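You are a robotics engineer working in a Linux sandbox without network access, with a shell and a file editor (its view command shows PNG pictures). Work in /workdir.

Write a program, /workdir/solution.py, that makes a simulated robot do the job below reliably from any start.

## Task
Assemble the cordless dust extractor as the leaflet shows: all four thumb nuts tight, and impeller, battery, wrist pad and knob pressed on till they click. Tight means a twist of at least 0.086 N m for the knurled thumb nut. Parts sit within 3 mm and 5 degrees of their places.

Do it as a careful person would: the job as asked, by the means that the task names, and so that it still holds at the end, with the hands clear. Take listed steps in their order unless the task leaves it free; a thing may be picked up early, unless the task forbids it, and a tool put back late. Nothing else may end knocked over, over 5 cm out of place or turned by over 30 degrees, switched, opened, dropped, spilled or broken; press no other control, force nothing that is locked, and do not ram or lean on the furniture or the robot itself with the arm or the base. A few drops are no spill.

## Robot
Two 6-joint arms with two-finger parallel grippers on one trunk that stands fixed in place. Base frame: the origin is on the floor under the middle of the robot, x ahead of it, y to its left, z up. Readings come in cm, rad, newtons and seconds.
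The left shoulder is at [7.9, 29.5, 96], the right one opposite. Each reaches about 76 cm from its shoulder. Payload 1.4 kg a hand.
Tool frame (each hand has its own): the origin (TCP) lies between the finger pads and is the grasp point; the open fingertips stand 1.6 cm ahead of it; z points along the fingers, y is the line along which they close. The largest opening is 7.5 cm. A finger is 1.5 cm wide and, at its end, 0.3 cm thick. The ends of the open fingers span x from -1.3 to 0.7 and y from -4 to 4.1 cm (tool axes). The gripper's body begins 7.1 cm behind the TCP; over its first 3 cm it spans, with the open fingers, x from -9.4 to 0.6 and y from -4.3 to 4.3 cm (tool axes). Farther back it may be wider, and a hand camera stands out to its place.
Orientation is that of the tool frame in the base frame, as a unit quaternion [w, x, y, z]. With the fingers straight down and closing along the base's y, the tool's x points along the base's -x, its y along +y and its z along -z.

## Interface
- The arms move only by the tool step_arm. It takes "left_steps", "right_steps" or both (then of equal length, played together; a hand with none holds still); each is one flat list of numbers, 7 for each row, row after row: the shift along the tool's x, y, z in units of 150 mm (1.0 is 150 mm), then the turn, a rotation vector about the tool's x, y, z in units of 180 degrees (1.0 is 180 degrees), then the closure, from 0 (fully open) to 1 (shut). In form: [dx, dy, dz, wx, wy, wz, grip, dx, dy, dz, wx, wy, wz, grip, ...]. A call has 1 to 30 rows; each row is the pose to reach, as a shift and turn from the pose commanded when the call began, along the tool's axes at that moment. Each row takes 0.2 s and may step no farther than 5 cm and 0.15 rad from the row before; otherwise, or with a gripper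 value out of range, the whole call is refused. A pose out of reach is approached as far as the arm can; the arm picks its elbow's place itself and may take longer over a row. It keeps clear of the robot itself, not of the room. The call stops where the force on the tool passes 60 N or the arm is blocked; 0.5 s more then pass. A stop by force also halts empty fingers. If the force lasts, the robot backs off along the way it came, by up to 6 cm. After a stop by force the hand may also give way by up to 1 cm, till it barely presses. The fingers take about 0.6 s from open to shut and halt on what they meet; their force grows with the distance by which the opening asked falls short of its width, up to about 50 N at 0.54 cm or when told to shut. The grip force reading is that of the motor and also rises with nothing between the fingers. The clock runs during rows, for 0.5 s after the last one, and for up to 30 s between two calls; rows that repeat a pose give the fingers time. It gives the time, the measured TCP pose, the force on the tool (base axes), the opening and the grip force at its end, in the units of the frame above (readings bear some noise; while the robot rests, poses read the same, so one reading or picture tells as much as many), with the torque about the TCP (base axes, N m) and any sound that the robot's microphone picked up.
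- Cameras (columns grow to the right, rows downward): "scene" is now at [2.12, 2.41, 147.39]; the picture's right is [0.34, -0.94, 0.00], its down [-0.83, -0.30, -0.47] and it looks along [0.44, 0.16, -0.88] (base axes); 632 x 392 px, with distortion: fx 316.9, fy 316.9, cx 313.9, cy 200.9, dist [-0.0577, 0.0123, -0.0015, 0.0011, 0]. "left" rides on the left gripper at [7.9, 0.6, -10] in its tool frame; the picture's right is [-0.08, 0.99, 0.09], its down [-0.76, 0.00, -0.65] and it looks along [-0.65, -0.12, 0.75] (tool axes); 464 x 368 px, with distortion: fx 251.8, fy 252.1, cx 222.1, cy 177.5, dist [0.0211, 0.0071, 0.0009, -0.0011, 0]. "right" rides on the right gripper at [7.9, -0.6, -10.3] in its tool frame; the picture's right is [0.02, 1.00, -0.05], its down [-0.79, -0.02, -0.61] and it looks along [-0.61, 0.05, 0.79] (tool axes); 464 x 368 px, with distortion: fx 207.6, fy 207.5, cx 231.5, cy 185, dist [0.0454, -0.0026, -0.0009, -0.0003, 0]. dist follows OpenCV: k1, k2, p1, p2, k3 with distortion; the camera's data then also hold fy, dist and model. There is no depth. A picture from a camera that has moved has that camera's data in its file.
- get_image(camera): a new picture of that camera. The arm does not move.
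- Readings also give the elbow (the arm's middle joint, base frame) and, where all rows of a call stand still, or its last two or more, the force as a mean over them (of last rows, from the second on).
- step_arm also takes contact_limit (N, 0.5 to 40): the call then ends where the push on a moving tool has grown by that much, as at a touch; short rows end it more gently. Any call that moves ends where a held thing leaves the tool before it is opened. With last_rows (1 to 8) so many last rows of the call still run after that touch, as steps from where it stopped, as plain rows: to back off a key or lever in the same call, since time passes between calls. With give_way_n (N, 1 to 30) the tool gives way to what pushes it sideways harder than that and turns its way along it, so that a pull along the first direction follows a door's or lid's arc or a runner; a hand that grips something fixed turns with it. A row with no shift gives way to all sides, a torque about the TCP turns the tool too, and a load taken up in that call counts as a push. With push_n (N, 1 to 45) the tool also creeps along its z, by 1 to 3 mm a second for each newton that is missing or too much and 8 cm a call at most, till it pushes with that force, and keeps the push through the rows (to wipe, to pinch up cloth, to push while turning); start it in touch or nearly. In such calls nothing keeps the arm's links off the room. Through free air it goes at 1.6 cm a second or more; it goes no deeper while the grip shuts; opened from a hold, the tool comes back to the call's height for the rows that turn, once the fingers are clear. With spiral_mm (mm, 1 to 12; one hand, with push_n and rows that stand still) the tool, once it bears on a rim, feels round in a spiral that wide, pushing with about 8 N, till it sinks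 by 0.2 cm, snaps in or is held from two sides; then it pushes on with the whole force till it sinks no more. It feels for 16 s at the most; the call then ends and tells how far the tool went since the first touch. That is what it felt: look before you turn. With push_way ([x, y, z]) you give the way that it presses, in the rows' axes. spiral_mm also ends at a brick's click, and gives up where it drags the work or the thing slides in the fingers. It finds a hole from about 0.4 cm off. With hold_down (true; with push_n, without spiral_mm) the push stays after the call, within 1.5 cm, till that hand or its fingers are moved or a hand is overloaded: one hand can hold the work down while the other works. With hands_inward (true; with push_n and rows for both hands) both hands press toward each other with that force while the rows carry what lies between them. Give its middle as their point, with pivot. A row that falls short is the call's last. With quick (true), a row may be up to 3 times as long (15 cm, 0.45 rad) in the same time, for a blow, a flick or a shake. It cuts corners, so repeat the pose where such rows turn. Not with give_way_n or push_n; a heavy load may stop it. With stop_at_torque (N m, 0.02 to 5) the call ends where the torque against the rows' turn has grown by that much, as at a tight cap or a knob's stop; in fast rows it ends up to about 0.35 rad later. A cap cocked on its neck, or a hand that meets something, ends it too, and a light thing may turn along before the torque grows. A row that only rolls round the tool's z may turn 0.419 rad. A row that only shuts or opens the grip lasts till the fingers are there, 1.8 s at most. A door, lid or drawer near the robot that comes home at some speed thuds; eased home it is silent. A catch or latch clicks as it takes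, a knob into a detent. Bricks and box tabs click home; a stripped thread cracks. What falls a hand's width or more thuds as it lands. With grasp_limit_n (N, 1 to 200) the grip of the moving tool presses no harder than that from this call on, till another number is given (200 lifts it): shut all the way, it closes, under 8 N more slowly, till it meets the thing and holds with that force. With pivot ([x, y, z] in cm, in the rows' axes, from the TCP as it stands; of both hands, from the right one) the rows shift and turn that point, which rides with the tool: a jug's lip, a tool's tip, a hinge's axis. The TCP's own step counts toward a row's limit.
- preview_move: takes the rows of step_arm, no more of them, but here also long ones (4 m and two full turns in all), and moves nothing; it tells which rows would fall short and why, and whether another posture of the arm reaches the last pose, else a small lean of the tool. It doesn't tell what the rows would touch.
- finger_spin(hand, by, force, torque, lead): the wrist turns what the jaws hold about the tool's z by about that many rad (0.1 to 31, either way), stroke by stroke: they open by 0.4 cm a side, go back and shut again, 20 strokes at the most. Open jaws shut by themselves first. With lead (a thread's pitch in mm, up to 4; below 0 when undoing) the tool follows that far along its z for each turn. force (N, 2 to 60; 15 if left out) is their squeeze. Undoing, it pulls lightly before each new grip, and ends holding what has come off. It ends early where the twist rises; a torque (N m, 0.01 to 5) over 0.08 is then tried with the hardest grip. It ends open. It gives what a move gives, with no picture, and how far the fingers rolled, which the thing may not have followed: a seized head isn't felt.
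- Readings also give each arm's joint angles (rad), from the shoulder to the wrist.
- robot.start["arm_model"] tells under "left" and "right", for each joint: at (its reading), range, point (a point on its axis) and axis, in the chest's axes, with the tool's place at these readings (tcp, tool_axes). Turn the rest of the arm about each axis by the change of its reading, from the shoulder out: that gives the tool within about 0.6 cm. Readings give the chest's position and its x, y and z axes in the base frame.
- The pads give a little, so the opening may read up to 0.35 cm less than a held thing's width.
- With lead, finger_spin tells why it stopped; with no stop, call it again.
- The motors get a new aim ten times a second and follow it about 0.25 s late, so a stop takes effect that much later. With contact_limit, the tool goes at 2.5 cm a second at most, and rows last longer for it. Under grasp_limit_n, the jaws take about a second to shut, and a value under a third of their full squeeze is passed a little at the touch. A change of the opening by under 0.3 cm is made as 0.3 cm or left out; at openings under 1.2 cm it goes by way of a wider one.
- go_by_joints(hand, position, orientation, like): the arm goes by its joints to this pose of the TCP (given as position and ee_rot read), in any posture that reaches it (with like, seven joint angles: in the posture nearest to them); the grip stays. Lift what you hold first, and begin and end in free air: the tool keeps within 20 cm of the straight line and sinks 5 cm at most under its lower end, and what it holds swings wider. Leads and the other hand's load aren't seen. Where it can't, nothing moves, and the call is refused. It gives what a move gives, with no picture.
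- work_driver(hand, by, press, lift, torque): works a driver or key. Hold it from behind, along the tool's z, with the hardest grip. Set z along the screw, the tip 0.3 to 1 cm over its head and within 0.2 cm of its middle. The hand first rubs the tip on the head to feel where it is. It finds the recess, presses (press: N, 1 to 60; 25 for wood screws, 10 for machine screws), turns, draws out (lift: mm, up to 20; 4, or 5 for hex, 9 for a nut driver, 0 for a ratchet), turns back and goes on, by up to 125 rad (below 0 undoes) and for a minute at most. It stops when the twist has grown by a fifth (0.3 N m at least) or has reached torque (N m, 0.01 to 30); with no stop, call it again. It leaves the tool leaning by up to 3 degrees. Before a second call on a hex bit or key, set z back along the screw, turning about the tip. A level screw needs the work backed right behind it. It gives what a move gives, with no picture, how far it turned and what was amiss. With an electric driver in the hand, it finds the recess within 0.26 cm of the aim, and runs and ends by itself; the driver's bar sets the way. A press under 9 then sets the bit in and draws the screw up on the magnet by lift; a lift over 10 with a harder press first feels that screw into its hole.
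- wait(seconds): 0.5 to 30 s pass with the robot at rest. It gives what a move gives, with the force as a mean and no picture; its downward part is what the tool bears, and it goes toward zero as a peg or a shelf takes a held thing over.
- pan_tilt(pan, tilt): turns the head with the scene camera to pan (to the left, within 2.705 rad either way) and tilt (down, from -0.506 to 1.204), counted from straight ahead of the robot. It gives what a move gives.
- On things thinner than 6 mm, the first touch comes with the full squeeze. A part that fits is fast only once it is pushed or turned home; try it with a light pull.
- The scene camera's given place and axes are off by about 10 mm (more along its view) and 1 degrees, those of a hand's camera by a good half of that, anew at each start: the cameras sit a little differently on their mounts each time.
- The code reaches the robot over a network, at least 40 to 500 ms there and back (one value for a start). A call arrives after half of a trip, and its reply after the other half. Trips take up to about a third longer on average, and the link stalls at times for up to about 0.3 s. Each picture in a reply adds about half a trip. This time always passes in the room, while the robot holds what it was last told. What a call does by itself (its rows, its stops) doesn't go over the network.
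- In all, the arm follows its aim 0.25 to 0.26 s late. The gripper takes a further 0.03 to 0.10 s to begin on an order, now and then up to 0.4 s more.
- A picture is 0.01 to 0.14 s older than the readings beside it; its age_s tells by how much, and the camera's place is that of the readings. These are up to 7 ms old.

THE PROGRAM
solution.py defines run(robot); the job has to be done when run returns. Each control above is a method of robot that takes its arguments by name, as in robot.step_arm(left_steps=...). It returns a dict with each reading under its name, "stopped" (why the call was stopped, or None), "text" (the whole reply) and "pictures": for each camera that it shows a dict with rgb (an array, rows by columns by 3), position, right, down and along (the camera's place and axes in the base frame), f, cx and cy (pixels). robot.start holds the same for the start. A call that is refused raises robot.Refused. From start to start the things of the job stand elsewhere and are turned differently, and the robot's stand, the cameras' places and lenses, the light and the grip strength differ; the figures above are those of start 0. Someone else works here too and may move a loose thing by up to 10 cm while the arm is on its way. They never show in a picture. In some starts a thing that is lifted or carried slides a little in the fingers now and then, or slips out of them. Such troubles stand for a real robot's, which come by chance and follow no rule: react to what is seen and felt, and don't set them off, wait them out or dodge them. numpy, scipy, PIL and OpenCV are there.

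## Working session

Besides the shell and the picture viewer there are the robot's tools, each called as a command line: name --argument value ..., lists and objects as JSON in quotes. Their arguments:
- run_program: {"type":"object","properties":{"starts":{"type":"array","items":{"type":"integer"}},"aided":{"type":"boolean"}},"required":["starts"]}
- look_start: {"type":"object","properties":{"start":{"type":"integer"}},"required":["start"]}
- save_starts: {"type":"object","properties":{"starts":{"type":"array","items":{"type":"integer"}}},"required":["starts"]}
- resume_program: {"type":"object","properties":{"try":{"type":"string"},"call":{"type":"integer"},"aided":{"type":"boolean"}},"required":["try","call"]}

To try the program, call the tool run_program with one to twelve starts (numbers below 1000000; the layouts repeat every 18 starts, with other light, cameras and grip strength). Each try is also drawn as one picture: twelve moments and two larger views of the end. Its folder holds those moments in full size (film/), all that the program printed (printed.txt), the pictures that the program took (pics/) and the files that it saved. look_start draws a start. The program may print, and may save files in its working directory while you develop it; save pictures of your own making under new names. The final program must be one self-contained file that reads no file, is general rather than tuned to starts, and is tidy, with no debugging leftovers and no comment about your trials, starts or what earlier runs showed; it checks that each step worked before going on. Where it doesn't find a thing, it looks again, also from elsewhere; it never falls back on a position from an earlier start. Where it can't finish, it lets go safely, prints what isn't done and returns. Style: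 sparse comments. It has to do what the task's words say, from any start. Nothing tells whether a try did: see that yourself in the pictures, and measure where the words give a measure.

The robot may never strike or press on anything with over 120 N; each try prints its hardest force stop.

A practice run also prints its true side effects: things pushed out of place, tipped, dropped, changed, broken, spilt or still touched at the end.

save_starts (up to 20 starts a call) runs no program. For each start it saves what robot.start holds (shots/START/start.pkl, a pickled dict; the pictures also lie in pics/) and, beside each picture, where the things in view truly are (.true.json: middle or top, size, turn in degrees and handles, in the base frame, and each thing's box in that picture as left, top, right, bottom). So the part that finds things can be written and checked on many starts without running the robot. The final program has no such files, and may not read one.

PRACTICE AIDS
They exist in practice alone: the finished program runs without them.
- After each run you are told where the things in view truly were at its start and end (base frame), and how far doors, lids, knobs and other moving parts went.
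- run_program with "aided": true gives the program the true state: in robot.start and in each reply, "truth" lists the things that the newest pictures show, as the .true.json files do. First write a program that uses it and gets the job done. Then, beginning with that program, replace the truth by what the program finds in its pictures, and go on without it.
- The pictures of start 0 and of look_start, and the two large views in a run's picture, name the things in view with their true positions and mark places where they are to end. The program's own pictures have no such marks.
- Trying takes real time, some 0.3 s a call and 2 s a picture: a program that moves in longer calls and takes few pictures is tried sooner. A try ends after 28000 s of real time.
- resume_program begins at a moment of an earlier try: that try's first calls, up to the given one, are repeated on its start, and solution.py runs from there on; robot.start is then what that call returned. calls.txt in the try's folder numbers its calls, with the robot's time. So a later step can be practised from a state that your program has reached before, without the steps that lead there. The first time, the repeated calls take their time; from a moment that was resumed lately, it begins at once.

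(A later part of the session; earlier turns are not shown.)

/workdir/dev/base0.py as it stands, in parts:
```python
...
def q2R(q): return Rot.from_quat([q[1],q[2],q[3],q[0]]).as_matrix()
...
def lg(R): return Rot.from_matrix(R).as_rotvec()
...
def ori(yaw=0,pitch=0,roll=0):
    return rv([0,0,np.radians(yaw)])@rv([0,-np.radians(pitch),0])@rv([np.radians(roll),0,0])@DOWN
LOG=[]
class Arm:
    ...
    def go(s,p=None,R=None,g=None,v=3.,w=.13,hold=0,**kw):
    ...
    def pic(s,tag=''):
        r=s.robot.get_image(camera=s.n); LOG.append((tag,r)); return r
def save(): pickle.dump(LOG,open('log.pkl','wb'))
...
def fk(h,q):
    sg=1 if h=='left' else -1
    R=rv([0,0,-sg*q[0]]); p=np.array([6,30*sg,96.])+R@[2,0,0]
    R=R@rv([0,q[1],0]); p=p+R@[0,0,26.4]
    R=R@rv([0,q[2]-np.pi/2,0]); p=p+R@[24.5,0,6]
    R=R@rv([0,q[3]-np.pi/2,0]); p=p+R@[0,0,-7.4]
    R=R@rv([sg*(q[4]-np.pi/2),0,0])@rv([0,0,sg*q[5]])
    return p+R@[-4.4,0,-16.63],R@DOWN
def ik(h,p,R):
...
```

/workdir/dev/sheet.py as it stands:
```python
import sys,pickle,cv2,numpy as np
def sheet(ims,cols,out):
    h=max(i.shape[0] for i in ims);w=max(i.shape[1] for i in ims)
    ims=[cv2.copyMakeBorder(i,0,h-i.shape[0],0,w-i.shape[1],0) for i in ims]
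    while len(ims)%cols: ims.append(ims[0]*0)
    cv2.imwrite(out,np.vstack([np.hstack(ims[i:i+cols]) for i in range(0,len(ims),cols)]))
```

View /workdir/v/c.png

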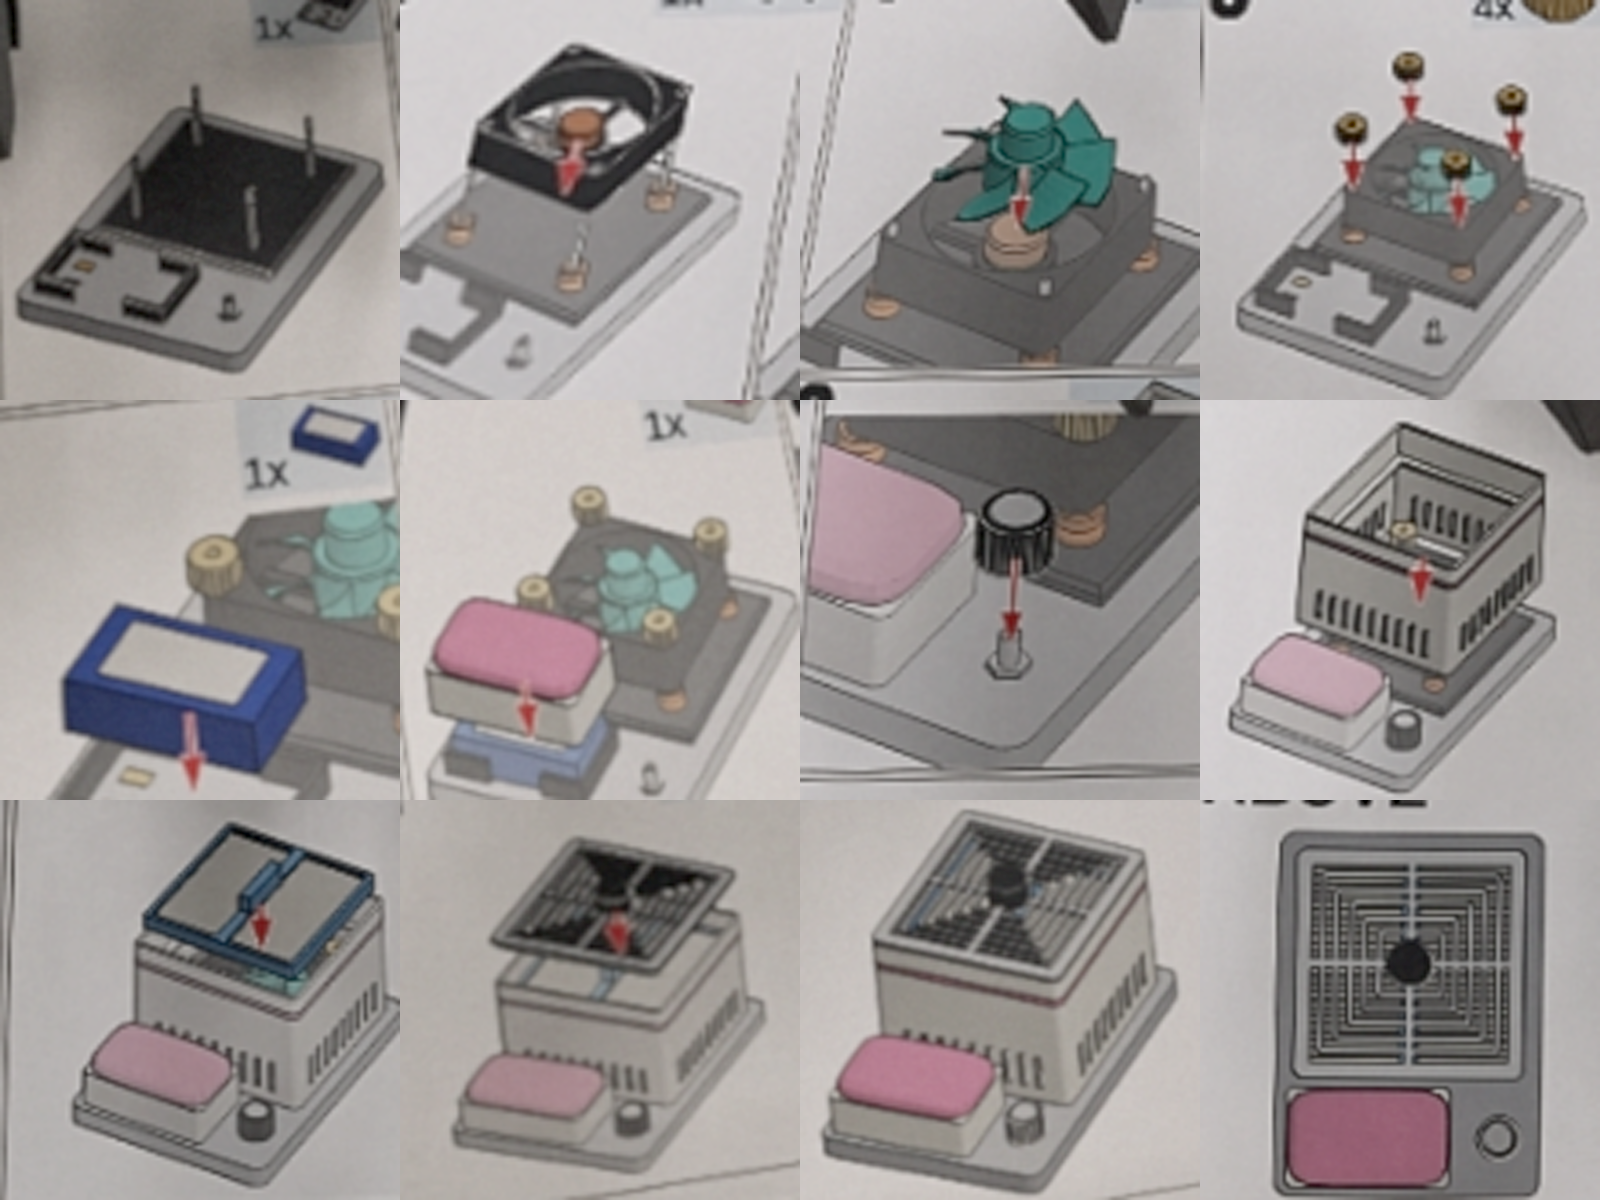

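```bash
cd /workdir && cat dev/base0.py - > solution.py <<'EOF'
def look(A,tag,t,yaw,h,pitch=0,back=2.):
    O=ori(yaw,pitch); p=np.array(t)-O[:,2]*h-O[:,0]*back
    if ik(A.n,p,O) is None: print('no ik',tag,yaw); return
    up=np.array([0,0,1.])
    if A.p[2]<87: A.go([A.p[0],A.p[1],87])
    A.go([p[0],p[1],max(87,p[2])],O); r=A.go(p,O,v=1.5); LOG.append(('state',r)); A.pic(tag)
def run(robot):
    L=Arm(robot,'left'); R=Arm(robot,'right')
    R.go([28,-45,98],ori(0))
    for yaw in (0,-60,-120,50):
        look(L,'chassis',[34.2,5.1,76],yaw,12,0,1)
        look(L,'studs',[31.5,5.1,76],yaw,8,0,1)
        look(L,'cradle',[40.5,5.1,76],yaw,7.5,0,1)
    for yaw in (0,-60,-120):
        look(L,'frame',[41.9,19.5,76.8],yaw,4.5)
    for yaw in (0,-90):
        look(L,'imp',[29.2,23.4,77],yaw,4.5)
        look(L,'hood',[43.9,31.3,82.7],yaw,5)
        look(L,'bat',[22.9,35.9,76],yaw,4.5)
    L.go([28,45,98],ori(0))
    for yaw in (0,90):
        look(R,'filter',[44.9,-12.7,76],yaw,5)
        look(R,'grille',[41.7,-30,76],yaw,5)
        look(R,'pad',[29.9,-33.9,77],yaw,4.5)
        look(R,'nut',[22.7,-9.4,75],yaw,3.5)
        look(R,'knob',[18.9,-17.5,74.5],yaw+30,4)
    save()
    print(' '*3000)
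EOF
```

```text
(no output)
```

run_program --starts '[4]' --aided true

```text
start 4: the program ran to its end; ended at 152 s after 118 calls; force stops 0; side effects: none; picture: runs/005_start4/film.png
truly, at the start (base frame, cm): extractor chassis middle [34.2, 5.1, 77.3], turned 89.0 degrees; rubber damper middle [40.6, 39.7, 74.8], turned -140.0 degrees; rubber damper middle [37.0, 41.1, 73.9], turned 75.0 degrees; rubber damper middle [19.3, 18.6, 73.9], turned 134.0 degrees; rubber damper middle [19.5, 14.1, 73.9], turned 136.0 degrees; fan frame middle [41.9, 19.5, 75.5], turned 168.0 degrees; extractor hood middle [43.9, 31.3, 78.5], turned 87.0 degrees; pleated filter middle [44.9, -12.7, 75.4], turned -74.0 degrees; top grille middle [41.7, -30.0, 75.3], turned 89.0 degrees; fan impeller middle [29.2, 23.4, 75.9], turned 67.0 degrees; knurled thumb nut middle [22.7, -9.4, 74.9], turned -133.0 degrees; knurled thumb nut middle [20.5, -36.7, 74.9], turned 82.0 degrees; knurled thumb nut middle [28.0, -27.4, 74.9], turned -20.0 degrees; knurled thumb nut middle [20.9, -33.4, 74.9], turned 106.0 degrees; battery pack middle [22.9, 35.9, 75.2], turned -65.0 degrees; wrist pad middle [29.9, -33.9, 76.0], turned 51.0 degrees
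truly, at the end (base frame, cm): extractor chassis middle [34.2, 5.1, 77.3], turned 89.0 degrees; rubber damper middle [40.6, 39.7, 74.8], turned -140.0 degrees; rubber damper middle [37.0, 41.1, 73.9], turned 75.0 degrees; rubber damper middle [19.3, 18.6, 73.9], turned 134.0 degrees; rubber damper middle [19.5, 14.1, 73.9], turned 136.0 degrees; fan frame middle [41.9, 19.5, 75.5], turned 168.0 degrees; extractor hood middle [43.9, 31.3, 78.5], turned 87.0 degrees; pleated filter middle [44.9, -12.7, 75.4], turned -74.0 degrees; top grille middle [41.7, -30.0, 75.3], turned 89.0 degrees; fan impeller middle [29.2, 23.4, 75.9], turned 67.0 degrees; knurled thumb nut middle [22.7, -9.4, 74.9], turned -133.0 degrees; battery pack middle [22.9, 35.9, 75.2], turned -65.0 degrees; speed knob middle [18.9, -17.5, 74.1], turned -32.0 degrees; extractor lesson board middle [35.0, 1.1, 74.1], turned -91.0 degrees
```

```bash
cd /workdir && grep "no ik\|STOP" runs/005_start4/printed.txt; tail -5 runs/005_start4/printed.txt | cut -c1-150; python3 -c "
import sys;sys.path.insert(0,'dev')
from sheet import *
L=[x for x in pickle.load(open('runs/005_start4/log.pkl','rb')) if x[0]!='state']
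ims=[list(r['pictures'].values())[0]['rgb'][::-1,::-1,::-1][110:] for t,r in L]
print([t for t,r in L]); print([t for t in L[-1][1]['truth'] if 'board' in t['name']])
sheet(ims[:12],3,'v/a.png');sheet(ims[12:],4,'v/b.png')"
```

```text
right cmd [22.7 -7.4 78.5] err [0.14 0.42 2.66] [ 0.65 -0.    0.49] F [0.5, -0.9, 1.9] w 7.49 t 146.9
right cmd [22.7 -7.4 87. ] err [0.31 0.46 1.15] [0.41 0.08 0.49] F [0.1, -0.6, -2.0] w 7.49 t 148.6
right cmd [ 17.9  -15.77  87.  ] err [0.25 0.52 2.15] [ 0.77 -0.05 -2.58] F [1.2, 1.7, 0.6] w 7.49 t 150.3
right cmd [ 17.9  -15.77  78.5 ] err [0.12 0.21 9.6 ] [ 0.61 -0.09 -1.18] F [0.6, -0.3, 1.8] w 7.49 t 151.4
                                                                                                                                                      
['chassis', 'studs', 'cradle', 'chassis', 'studs', 'cradle', 'chassis', 'studs', 'cradle', 'chassis', 'studs', 'cradle', 'frame', 'frame', 'frame', 'imp', 'hood', 'bat', 'imp', 'hood', 'bat', 'filter', 'grille', 'pad', 'nut', 'knob', 'filter', 'grille', 'pad', 'nut', 'knob']
[]
```

View /workdir/v/a.png

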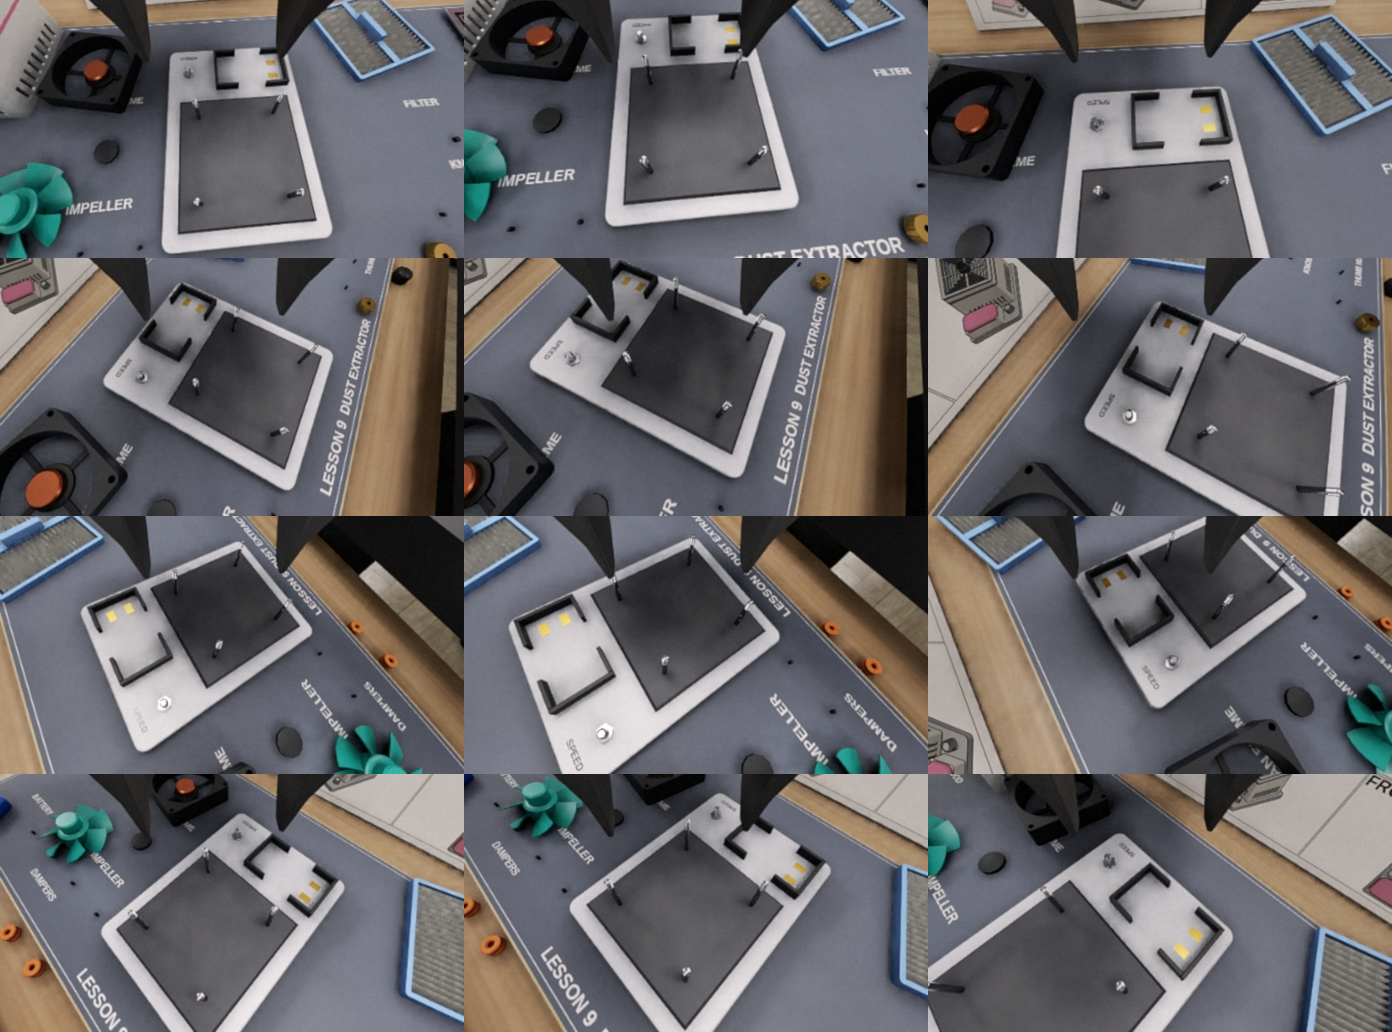

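View /workdir/v/b.png

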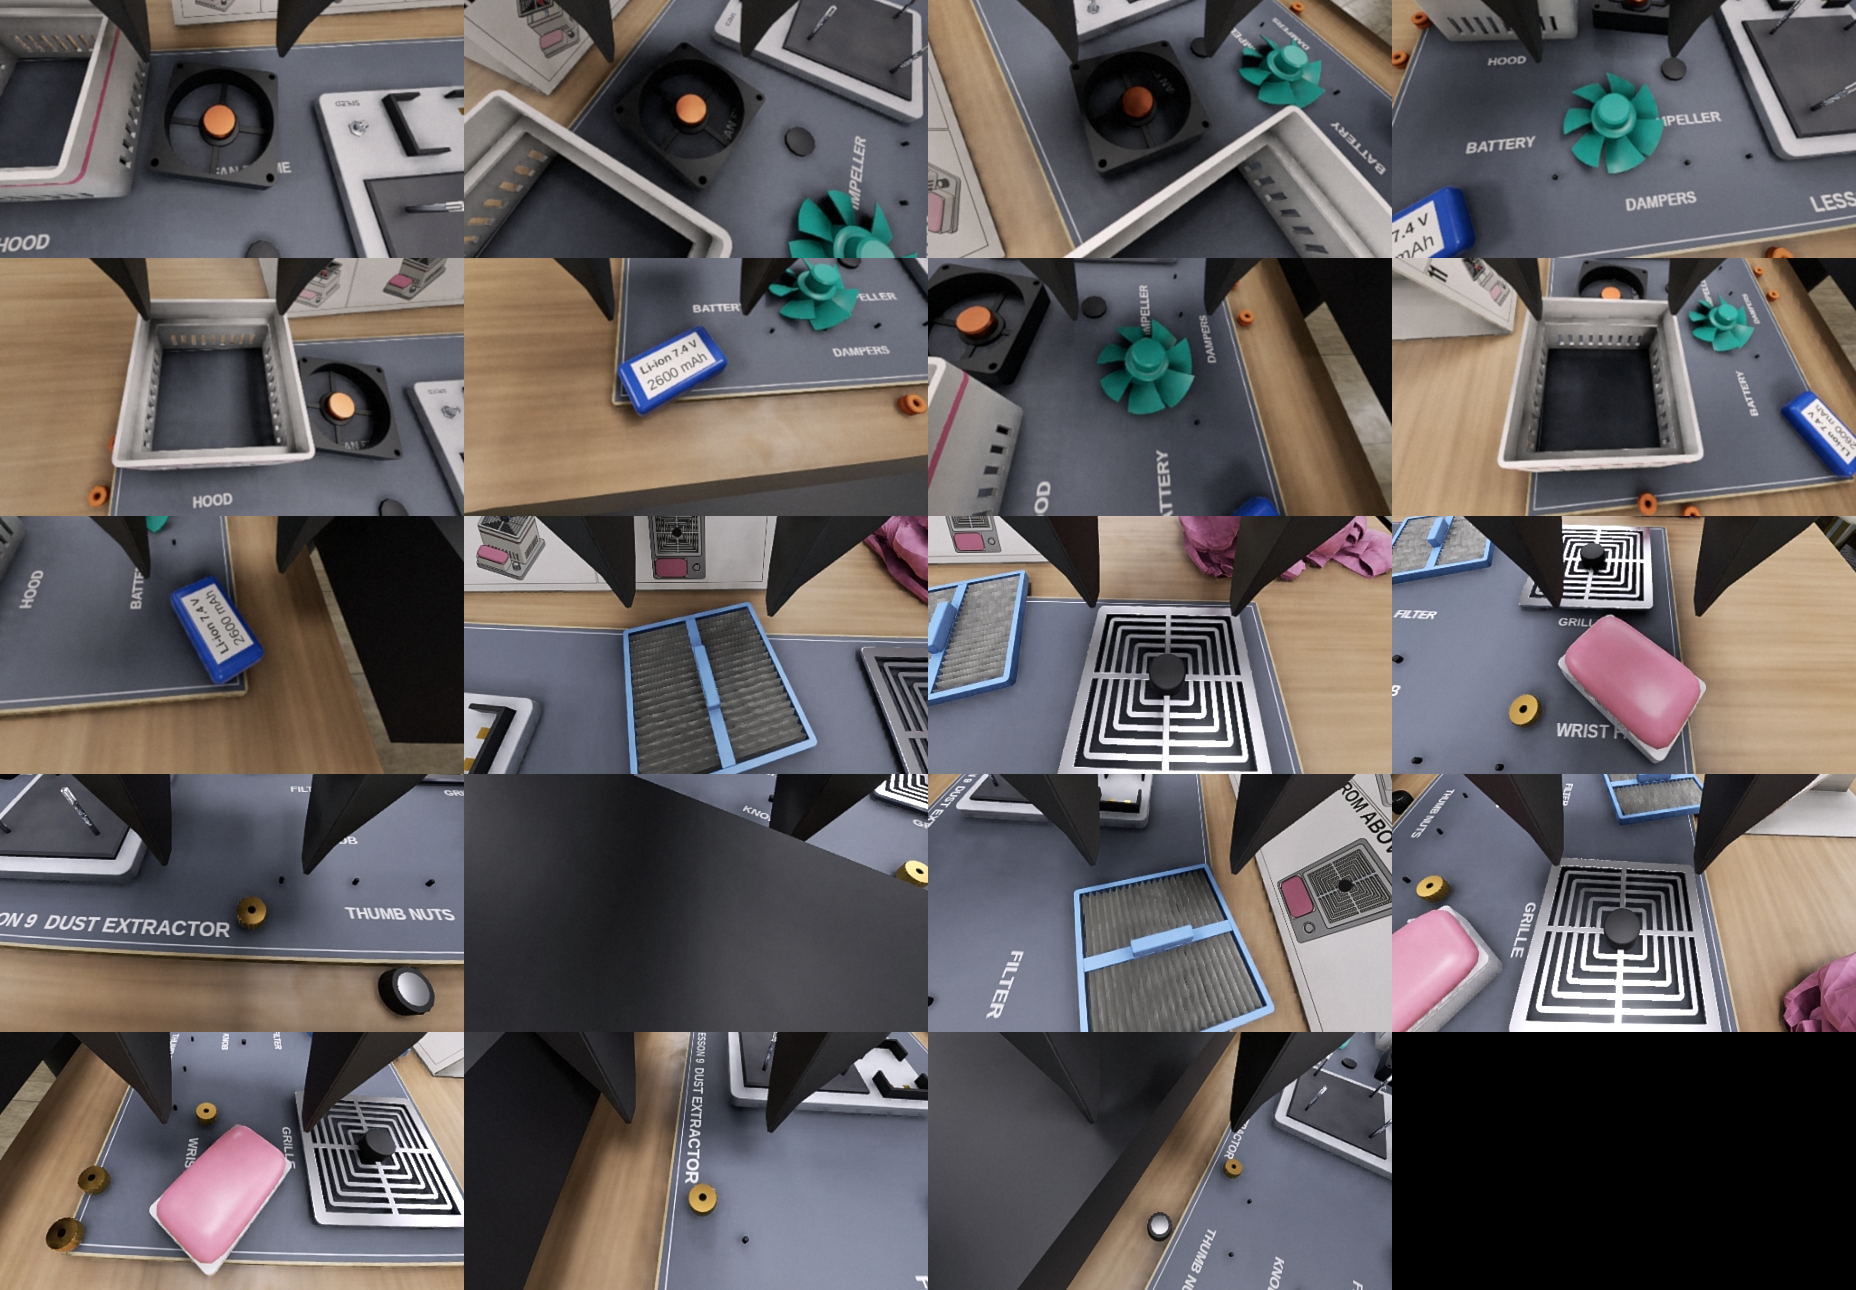

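```bash
cd /workdir && cat >> dev/base0.py <<'EOF'
def goq(A,Q,g=None,**kw):
    g=A.g if g is None else g
    Q=list(Q)
    while Q:
        c,Q=Q[:30],Q[30:]; rows=[]
        for q in c:
            a,b=fk(A.n,q); rows+=list(A.R.T@(a-A.p)/15)+list(lg(A.R.T@b)/np.pi)+[g]
        A.r=A.robot.step_arm(**{A.n+'_steps':[float(x) for x in rows]},**kw); A.p,A.R,A.g=a,b,g
        if A.r['stopped']: print('STOP',A.r['stopped'])
    return A.r
def truth(r,name): return [t for t in r['truth'] if name in t['name']]
EOF
cat dev/base0.py - > solution.py <<'EOF'
def run(robot):
    t0=time.time()
    L=Arm(robot,'left'); R=Arm(robot,'right')
    R.go([28,-45,98],ori(0))
    c=np.array(truth(robot.start,'chassis')[0]['centre'])
    L.go(c+[0,0,12],ori(-30,15)); L.go(c+[0,0,9],ori(-30,10))
    q0=ik('left',L.p,L.R)
    for j in range(6):
        amp=(.036,.036,.036,.06,.06,.06)[j]
        seq=np.r_[np.arange(1,4)*3,np.arange(8,-10,-1),np.arange(-8,10),0]*amp/9
        for i,d in enumerate(seq):
            q=q0.copy(); q[j]+=d
            r=goq(L,[q]); LOG.append(('step',(j,q,r)))
            if i%2==0: L.pic('p')
    r=robot.wait(seconds=10); print(r['text'])
    save()
    print(' '*3000); print(t0,time.time()-t0)
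EOF
```

```text
(no output)
```

run_program --starts '[14,9]' --aided true

```text
start 14: the program ran to its end; ended at 213 s after 364 calls; force stops 0; side effects: none; picture: runs/006_start14/film.png
truly, at the start (base frame, cm): extractor chassis middle [47.7, 4.2, 77.5], turned -85.0 degrees; rubber damper middle [30.5, 27.0, 74.1], turned -65.0 degrees; rubber damper middle [35.0, 34.8, 75.0], turned -161.0 degrees; rubber damper middle [32.9, -1.1, 75.0], turned -61.0 degrees; rubber damper middle [38.1, 15.4, 75.0], turned 168.0 degrees; fan frame middle [55.1, 19.5, 75.8], turned 111.0 degrees; extractor hood middle [53.2, 40.1, 78.7], turned -57.0 degrees; pleated filter middle [50.9, -14.3, 75.6], turned 28.0 degrees; top grille middle [51.6, -30.6, 75.6], turned 78.0 degrees; fan impeller middle [44.5, 18.3, 76.1], turned 128.0 degrees; knurled thumb nut middle [32.2, -12.3, 75.2], turned -51.0 degrees; knurled thumb nut middle [29.9, 13.8, 74.5], turned 91.0 degrees; knurled thumb nut middle [33.1, -28.9, 75.2], turned -67.0 degrees; knurled thumb nut middle [43.8, -19.5, 75.2], turned 139.0 degrees; battery pack middle [40.9, 29.4, 75.5], turned -124.0 degrees; wrist pad middle [40.3, -30.2, 76.3], turned 74.0 degrees
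truly, at the end (base frame, cm): extractor chassis middle [47.7, 4.2, 77.5], turned -85.0 degrees; rubber damper middle [30.5, 27.0, 74.1], turned -65.0 degrees; rubber damper middle [32.9, -1.1, 75.0], turned -61.0 degrees; rubber damper middle [38.1, 15.4, 75.0], turned 168.0 degrees; fan frame middle [55.1, 19.5, 75.8], turned 111.0 degrees; extractor hood middle [53.2, 40.1, 78.7], turned -57.0 degrees; pleated filter middle [50.9, -14.3, 75.6], turned 28.0 degrees; top grille middle [51.6, -30.6, 75.6], turned 78.0 degrees; fan impeller middle [44.5, 18.3, 76.1], turned 128.0 degrees; knurled thumb nut middle [32.2, -12.3, 75.2], turned -51.0 degrees; knurled thumb nut middle [29.9, 13.8, 74.5], turned 91.0 degrees; knurled thumb nut middle [33.1, -28.9, 75.2], turned -67.0 degrees; knurled thumb nut middle [43.8, -19.5, 75.2], turned 139.0 degrees; battery pack middle [40.9, 29.4, 75.5], turned -124.0 degrees; wrist pad middle [40.3, -30.2, 76.3], turned 74.0 degrees; speed knob middle [61.0, -34.7, 74.4], turned -6.0 degrees
                                                                                                                                                                                                                                                                                                                                                                                                                                                                                                                                                                                                                                                                                                                                                                                                                                                                                                                                                                                                                                                                                                                                                                                                                                                                                                                                                                                                     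                                                                                                                                                                                                                                                                                                                                                                                                                                                                                                                                                                                                                                                                                                                                                                                                                                                                                                                                                                                                                                                                                                                                                         
1799030440.277985 210.57342410087585

start 9: the program ran to its end; ended at 292 s after 364 calls; force stops 0; side effects: none; picture: runs/006_start9/film.png
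truly, at the start (base frame, cm): extractor chassis middle [39.8, 0.8, 78.0], turned -94.0 degrees; rubber damper middle [29.7, 40.1, 75.6], turned 137.0 degrees; rubber damper middle [32.4, 29.0, 75.6], turned -86.0 degrees; rubber damper middle [26.5, -5.2, 75.6], turned -4.0 degrees; rubber damper middle [28.1, 18.0, 75.6], turned -101.0 degrees; fan frame middle [47.3, 18.0, 76.3], turned 81.0 degrees; extractor hood middle [48.2, 33.3, 79.3], turned -165.0 degrees; pleated filter middle [43.3, -15.2, 76.2], turned -143.0 degrees; top grille middle [43.7, -31.7, 76.1], turned 92.0 degrees; fan impeller middle [36.3, 13.5, 76.6], turned 148.0 degrees; knurled thumb nut middle [22.4, 5.3, 75.0], turned 90.0 degrees; knurled thumb nut middle [23.7, -34.8, 75.7], turned -64.0 degrees; knurled thumb nut middle [30.6, -19.1, 75.7], turned 55.0 degrees; battery pack middle [22.5, 37.4, 75.1], turned 59.0 degrees; wrist pad middle [30.4, -26.3, 76.8], turned -7.0 degrees; speed knob middle [33.3, -11.4, 75.8], turned -69.0 degrees
truly, at the end (base frame, cm): extractor chassis middle [39.8, 0.8, 78.0], turned -94.0 degrees; rubber damper middle [26.5, -5.2, 75.6], turned -4.0 degrees; rubber damper middle [28.1, 18.0, 75.6], turned -101.0 degrees; fan frame middle [47.3, 18.0, 76.3], turned 81.0 degrees; pleated filter middle [43.3, -15.2, 76.2], turned -143.0 degrees; top grille middle [43.7, -31.7, 76.1], turned 92.0 degrees; fan impeller middle [36.3, 13.5, 76.6], turned 148.0 degrees; knurled thumb nut middle [22.4, 5.3, 75.0], turned 90.0 degrees; knurled thumb nut middle [23.7, -34.8, 75.7], turned -64.0 degrees; knurled thumb nut middle [30.6, -19.1, 75.7], turned 55.0 degrees; wrist pad middle [30.4, -26.3, 76.8], turned -7.0 degrees; speed knob middle [33.3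, -11.4, 75.8], turned -69.0 degrees; extractor lesson board middle [38.1, 1.5, 74.9], turned -94.0 degrees; leaflet middle [65.2, -2.8, 87.4], turned -95.0 degrees; pink t-shirt middle [60.9, -43.0, 78.5], its own corners (two of the hem, then the upper outer ends) [[51.5, -43.1, 74.5], [62.0, -41.3, 74.3], [52.0, -55.3, 75.4], [54.5, -36.6, 74.3]], the middle of its top edge [71.7, -47.0, 74.6], 12% lying open
                                                                                                                                                                                                                                                                                                                                                                                                                                                                                                                                                                                                                                                                                                                                                                                                                                                                                                                                                                                                                                                                                                                                                                                                                                                                                                                                                                                                                                                                                                                                                                                                                                                                                                                                                                                                                                                                                                                                                                                                                                                                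                                                                                                                                                                                                                                                                                                                                                                                                                                                                                             
1799030436.9370391 263.80087995529175
```

```bash
cd /workdir && cat >> dev/sheet.py <<'EOF'
COL=[(200,0,0),(0,150,0),(0,0,220),(0,160,200),(200,0,200),(160,160,0),(0,0,0)]
def plot(series,title='',w=400,h=300,lines=True):
    im=np.full((h,w,3),255,np.uint8)
    X=np.concatenate([np.ravel(s[0]) for s in series]);Y=np.concatenate([np.ravel(s[1]) for s in series])
    x0,x1,y0,y1=X.min(),X.max()+1e-9,Y.min(),Y.max()+1e-9
    f=lambda x,y:(int(45+(x-x0)/(x1-x0)*(w-55)),int(h-20-(y-y0)/(y1-y0)*(h-40)))
    if y0<0<y1: cv2.line(im,f(x0,0),f(x1,0),(200,200,200))
    if x0<0<x1: cv2.line(im,f(0,y0),f(0,y1),(200,200,200))
    for k,s in enumerate(series):
        P=[f(x,y) for x,y in zip(s[0],s[1])]
        if lines: cv2.polylines(im,[np.array(P)],False,COL[k%7],1,cv2.LINE_AA)
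        for p in P: cv2.circle(im,p,2,COL[k%7],-1)
    for t,p in ((title,(50,12)),('%.3g'%y1,(0,25)),('%.3g'%y0,(0,h-20)),('%.3g'%x0,(45,h-4)),('%.3g'%x1,(w-45,h-4))): cv2.putText(im,t,p,0,.4,(0,0,0),1,cv2.LINE_AA)
    return im
EOF
python3 -c "
exec(open('dev/base0.py').read());exec(open('dev/sheet.py').read())
ims=[]
for s in (14,9):
  L=[x[1] for x in pickle.load(open(f'runs/006_start{s}/log.pkl','rb')) if x[0]=='step']
  for j in range(6):
    S=[x for x in L if x[0]==j]
    qc=np.array([x[1] for x in S]);qm=np.array([np.delete(x[2]['left_joint angles'],2) for x in S]);q0=qc[-1]
    ims.append(plot([(1e3*(qc[:,j]-q0[j]),1e3*(qm[:,k]-q0[k])) for k in range(6)],f's{s} j{j}'))
    tau=[]
    for x,q in zip(S,qm):
        p,R=fk('left',q);q2=q.copy();q2[j]+=1e-5;p2,R2=fk('left',q2)
        tau.append(((p2-p)/100@x[2]['left_wrist_force']+lg(R2@R.T)@x[2]['left_wrist_torque'])/1e-5)
    e=qc[:,j]-qm[:,j];k=np.polyfit(e,tau,1);print(s,j,k.round(3),np.std(tau-np.polyval(k,e)).round(3),e.min().round(4),e.max().round(4))
sheet(ims,3,'v/a.png')"
```

```text
14 0 [-18.116  -0.046] 0.24 -0.0088 0.0102
14 1 [9.613 0.099] 0.757 -0.0427 0.0313
14 2 [-35.646   0.079] 1.157 -0.0191 0.0229
14 3 [-5.793  0.115] 0.784 -0.0271 0.0169
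14 4 [-4.638 -0.057] 0.088 -0.0231 0.0199
14 5 [-4.062  0.   ] 0.026 -0.0249 0.0201
9 0 [-2.6669e+01  2.0000e-02] 0.249 -0.0104 0.0106
9 1 [4.136 0.581] 0.395 -0.0383 0.0267
9 2 [-9.1247e+01 -9.0000e-03] 0.57 -0.015 0.019
9 3 [-4.042  0.266] 0.393 -0.0181 0.0169
9 4 [-1.557 -0.079] 0.096 -0.0176 0.0214
9 5 [-3.076  0.018] 0.03 -0.0217 0.0183
```

View /workdir/v/a.png

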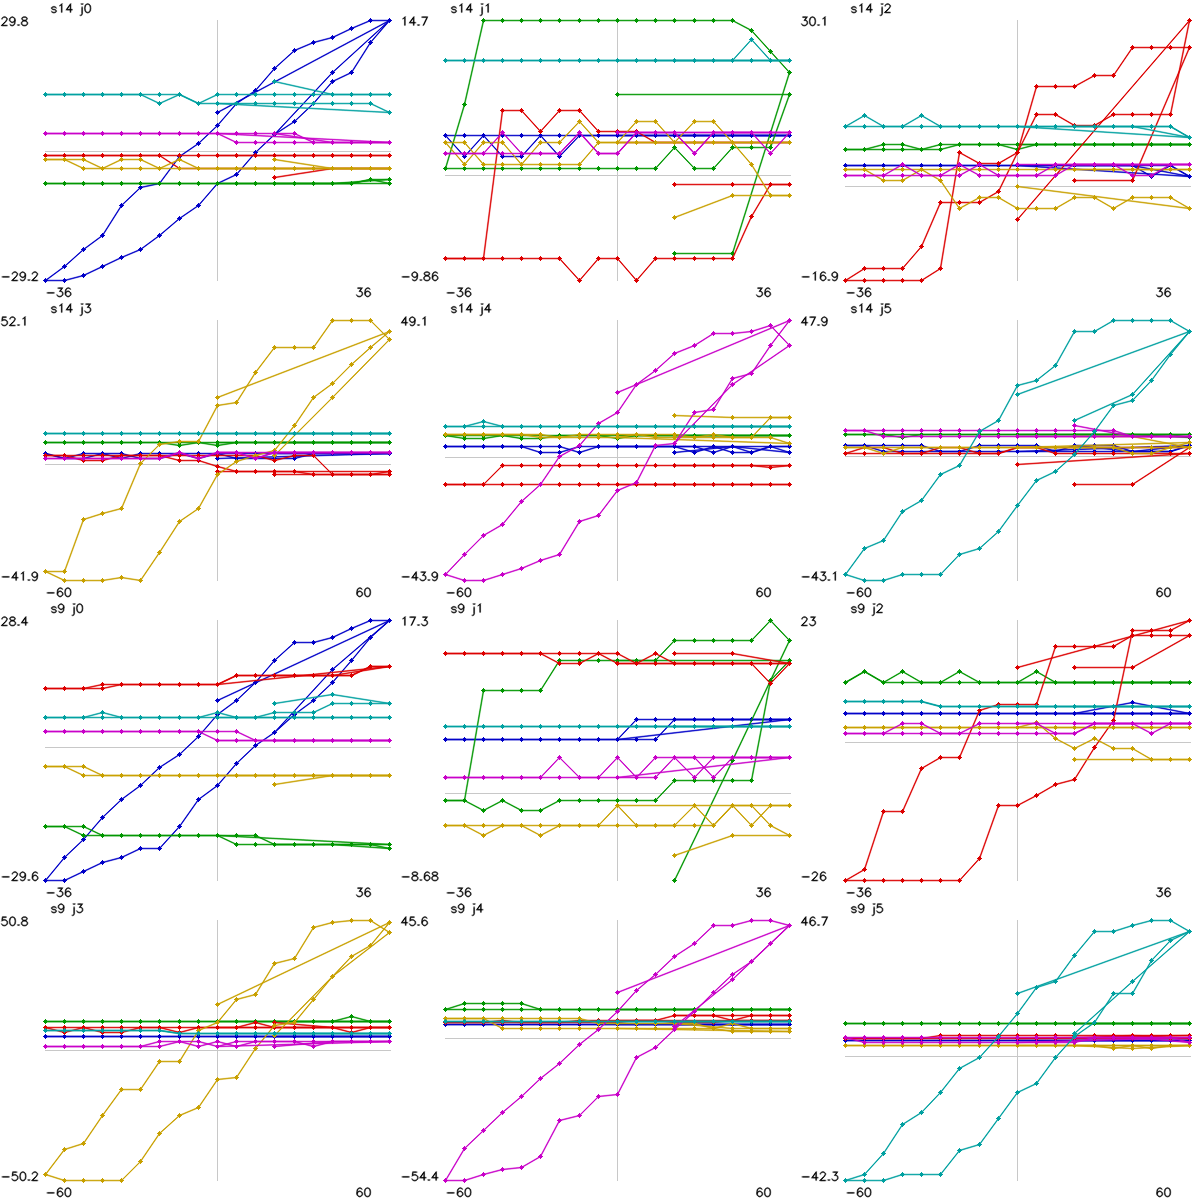

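```bash
cd /workdir && cat >> dev/base0.py <<'EOF'
def jac(h,q):
    p,R=fk(h,q);J=np.zeros((6,6))
    for j in range(6):
        q2=np.array(q,float);q2[j]+=1e-6;p2,R2=fk(h,q2);J[:,j]=np.r_[p2-p,lg(R2@R.T)]/1e-6
    return J
def qfine(h,r):
    q=np.delete(r[h+'_joint angles'],2);p,R=fk(h,q);J=jac(h,q)
    w=np.r_[[1/.012]*3,[1/.0007]*3]
    A=np.vstack([J*w[:,None],np.eye(6)/.00033]);b=np.r_[np.r_[r[h+'_position']-p,lg(q2R(r[h+'_ee_rot'])@R.T)]*w,np.zeros(6)]
    return q+np.linalg.lstsq(A,b,rcond=None)[0]
def tauof(h,r):
    return jac(h,qfine(h,r)).T@np.r_[np.array(r[h+'_wrist_force'])/100,r[h+'_wrist_torque']]
EOF
python3 -c "
exec(open('dev/base0.py').read());exec(open('dev/sheet.py').read())
np.set_printoptions(suppress=True,linewidth=200)
ims=[]
for s in (14,9):
  L=[x[1] for x in pickle.load(open(f'runs/006_start{s}/log.pkl','rb')) if x[0]=='step']
  print(np.diff([x[2]['clock'] for x in L[:60]]).round(1))
  for j in range(6):
    S=[x for x in L if x[0]==j]
    qc=np.array([x[1] for x in S]);qm=np.array([qfine('left',x[2]) for x in S]);q0=qc[-1]
    tau=np.array([tauof('left',x[2]) for x in S]);i=np.arange(len(S))
    ims.append(plot([(i,1e3*(qc-q0)[:,j]),(i,1e3*(qm-q0)[:,j]),(i,1e3*(qc-qm)[:,j]),(i,-1e3*tau[:,j]/(80,80,80,40,10,10)[j])],f's{s} j{j} cmd(blue) meas(green) err(red) tau/kp(ochre)',w=500))
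sheet(ims,3,'v/a.png')"; head -20 runs/006_start9/printed.txt | cut -c1-200
```

```text
[0.9 0.7 0.9 0.7 0.9 0.7 1.  0.7 0.9 0.7 0.9 0.7 0.9 0.7 0.8 0.8 0.9 0.8 0.8 0.8 0.8 0.8 0.8 0.8 0.8 0.8 0.9 0.7 0.9 0.7 1.  0.7 0.9 0.7 0.9 0.8 0.9 0.8 0.8 1.  0.9 0.7 0.8 0.8 0.8 0.8 0.8 0.8 0.9
 0.7 0.8 0.8 0.8 0.8 0.8 0.8 0.8 0.8 0.8]
[1.3 0.9 1.4 1.1 1.3 1.  1.3 1.  1.2 1.  1.3 0.9 1.3 0.9 1.3 1.  1.2 1.  1.5 1.  1.4 0.9 1.4 0.9 1.3 1.  1.3 0.9 1.4 0.9 1.4 1.  1.3 0.9 1.3 1.  1.4 1.  1.3 1.1 1.2 1.  1.3 0.9 1.3 1.  1.3 1.  1.3
 1.  1.3 0.9 1.3 1.  1.3 0.9 1.4 1.1 1.3]
right cmd [ 28. -45.  98.] err [-0.16  0.21 -0.14] [-0.46 -0.34 -1.49] F [-2.9, 1.1, -2.7] w 7.49 t 2.9
left cmd [39.8  0.8 90. ] err [-1.03  0.75  0.  ] [0.17 2.18 2.03] F [-4.9, 4.1, -2.2] w 7.49 t 4.6
left cmd [39.8  0.8 87. ] err [-0.07  0.1   0.18] [-0.53 -0.65  0.77] F [-4.9, 3.3, -1.2] w 7.49 t 5.5
clock: 291.9
left_position: [39.41, 0.92, 86.35]
left_ee_rot: [0.075, 0.255, 0.964, -0.016]
left_wrist_force: [-1.5, 0.5, -1.3]
left_mean force: [-1.73, 0.79, -1.47]
left_wrist_torque: [0.04, -0.03, 0.07]
left_grip_width: 7.49
left_grasp_force: 0.1
left_joint angles: [0.712, 0.757, 0.0, 1.229, 1.005, 1.607, 0.192]
left_elbow: [21.29, 16.8, 115.2]
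right_position: [27.75, -44.93, 97.9]
right_ee_rot: [0.002, 0.004, 1.0, -0.004]
right_wrist_force: [-3.3, 3.7, -1.9]
right_mean force: [-3.47, 2.53, -2.28]
right_wrist_torque: [-0.04, -0.05, -0.06]
right_grip_width: 7.49
right_grasp_force: 0.1
```

View /workdir/v/a.png

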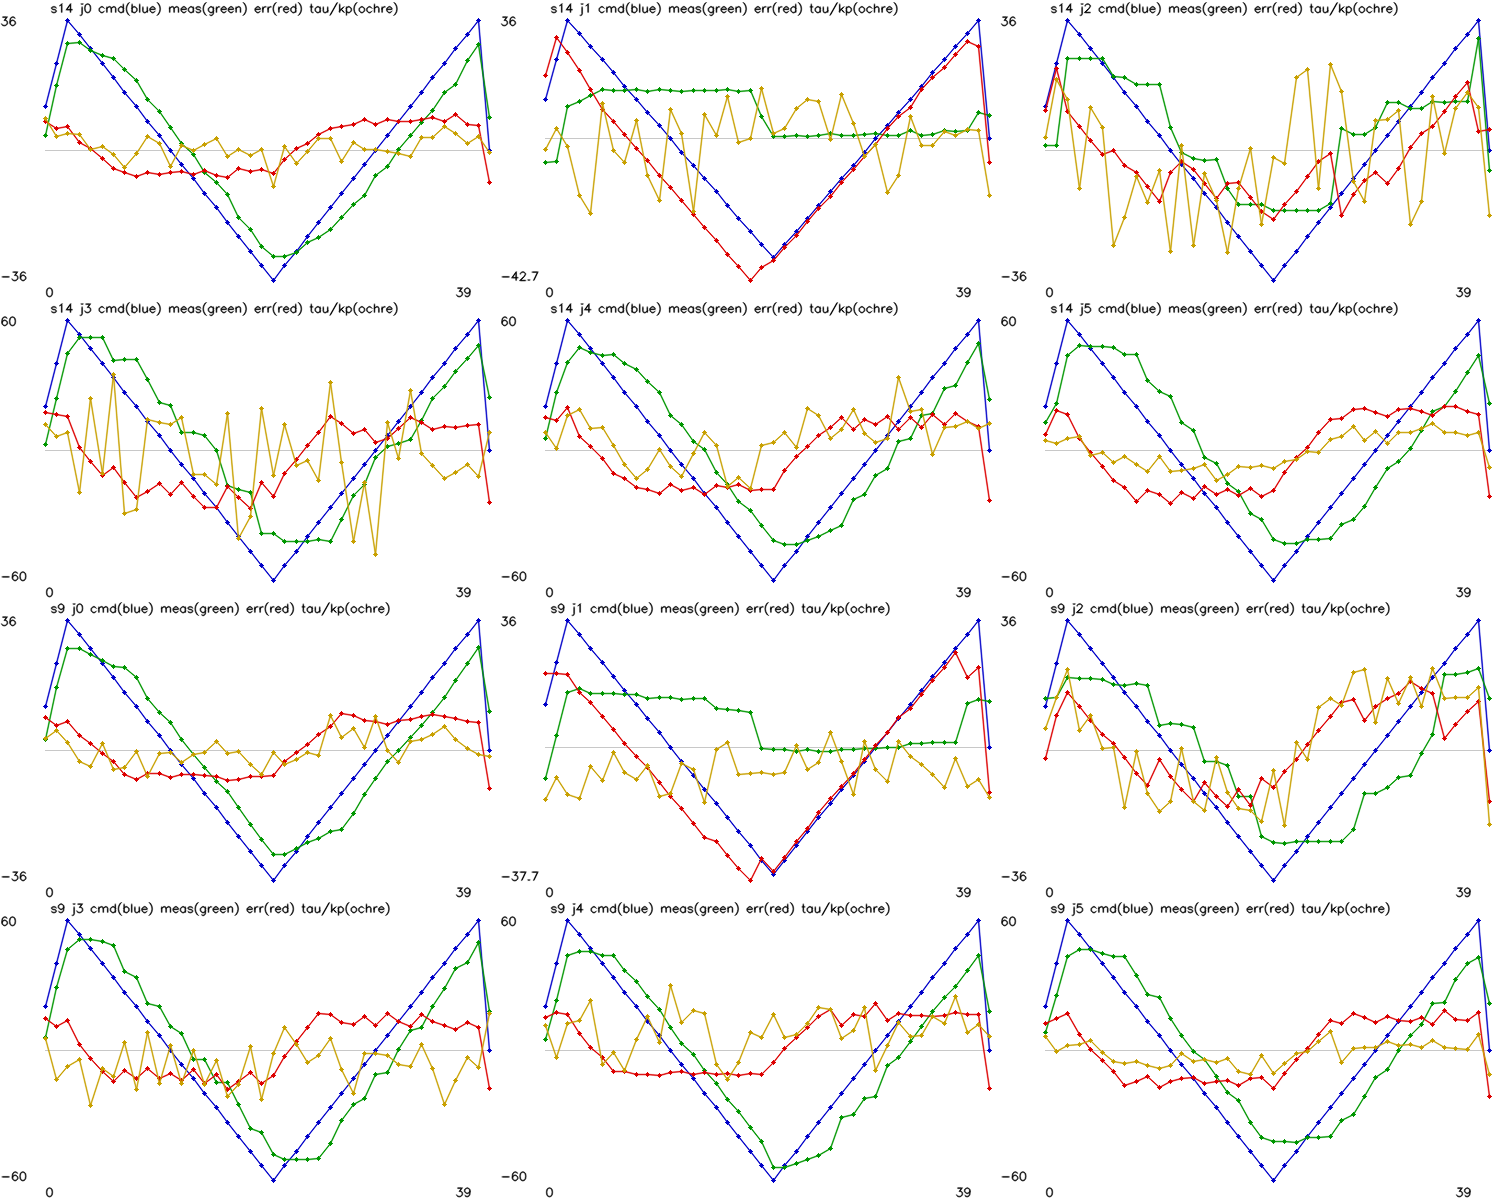

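```bash
cd /workdir && cat >> dev/base0.py <<'EOF'
_out=[]
def quiet():
    global print
    import builtins
    f=open('out.txt','w')
    def print(*a): builtins.print(*a,file=f,flush=True)
EOF
cat dev/base0.py - > solution.py <<'EOF'
def run(robot):
    quiet()
    L=Arm(robot,'left'); R=Arm(robot,'right')
    R.go([28,-45,98],ori(0))
    c=np.array(truth(robot.start,'chassis')[0]['centre'])
    L.go(c+[0,0,13],ori(-30,15)); L.go(c+[0,0,11],ori(-30,15))
    D=np.array([8,33,15,17,18,20])*1e-3
    q0=ik('left',L.p,L.R)
    for j in range(6):
        for sg in (1,-1):
            for a in np.r_[np.arange(1.,2.01,.1),2.3,2.6]:
                q=qfine('left',L.r); qa=q.copy(); qa[j]+=sg*a*D[j]
                t=L.r['clock']
                r=goq(L,[q,qa,q]); LOG.append(('pulse',(j,sg*a*D[j],qfine('left',r)-q,r['clock']-t)))
            goq(L,[(q+q0)/2,q0,q0])
    rng=np.random.default_rng(0)
    for name,a0,a1,n,S,rep in (('a',1.7,.9,12,[1,1,-1,1,1,1],1),('b',1.7,.9,26,[1,1,-1,1,1,1],1),('c',1.3,.7,14,[1,1,-1,1,1,1],2),('d',1.7,.9,26,[1,1,-1,-1,1,1],1)):
        for k in range(14):
            q=q0+rng.uniform(-1,1,6)*.008
            t=L.r['clock']
            try: r=goq(L,[q]+[q+D*S*a*(-1)**i for i,a in enumerate(np.linspace(a0,a1,n)) for _ in range(rep)]+[q])
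            except robot.Refused as e: print(name,e); break
            LOG.append(('dith',(name,q-q0,qfine('left',r)-q,r['clock']-t,L.mp-L.p)))
    save()
EOF
```

```text
(no output)
```

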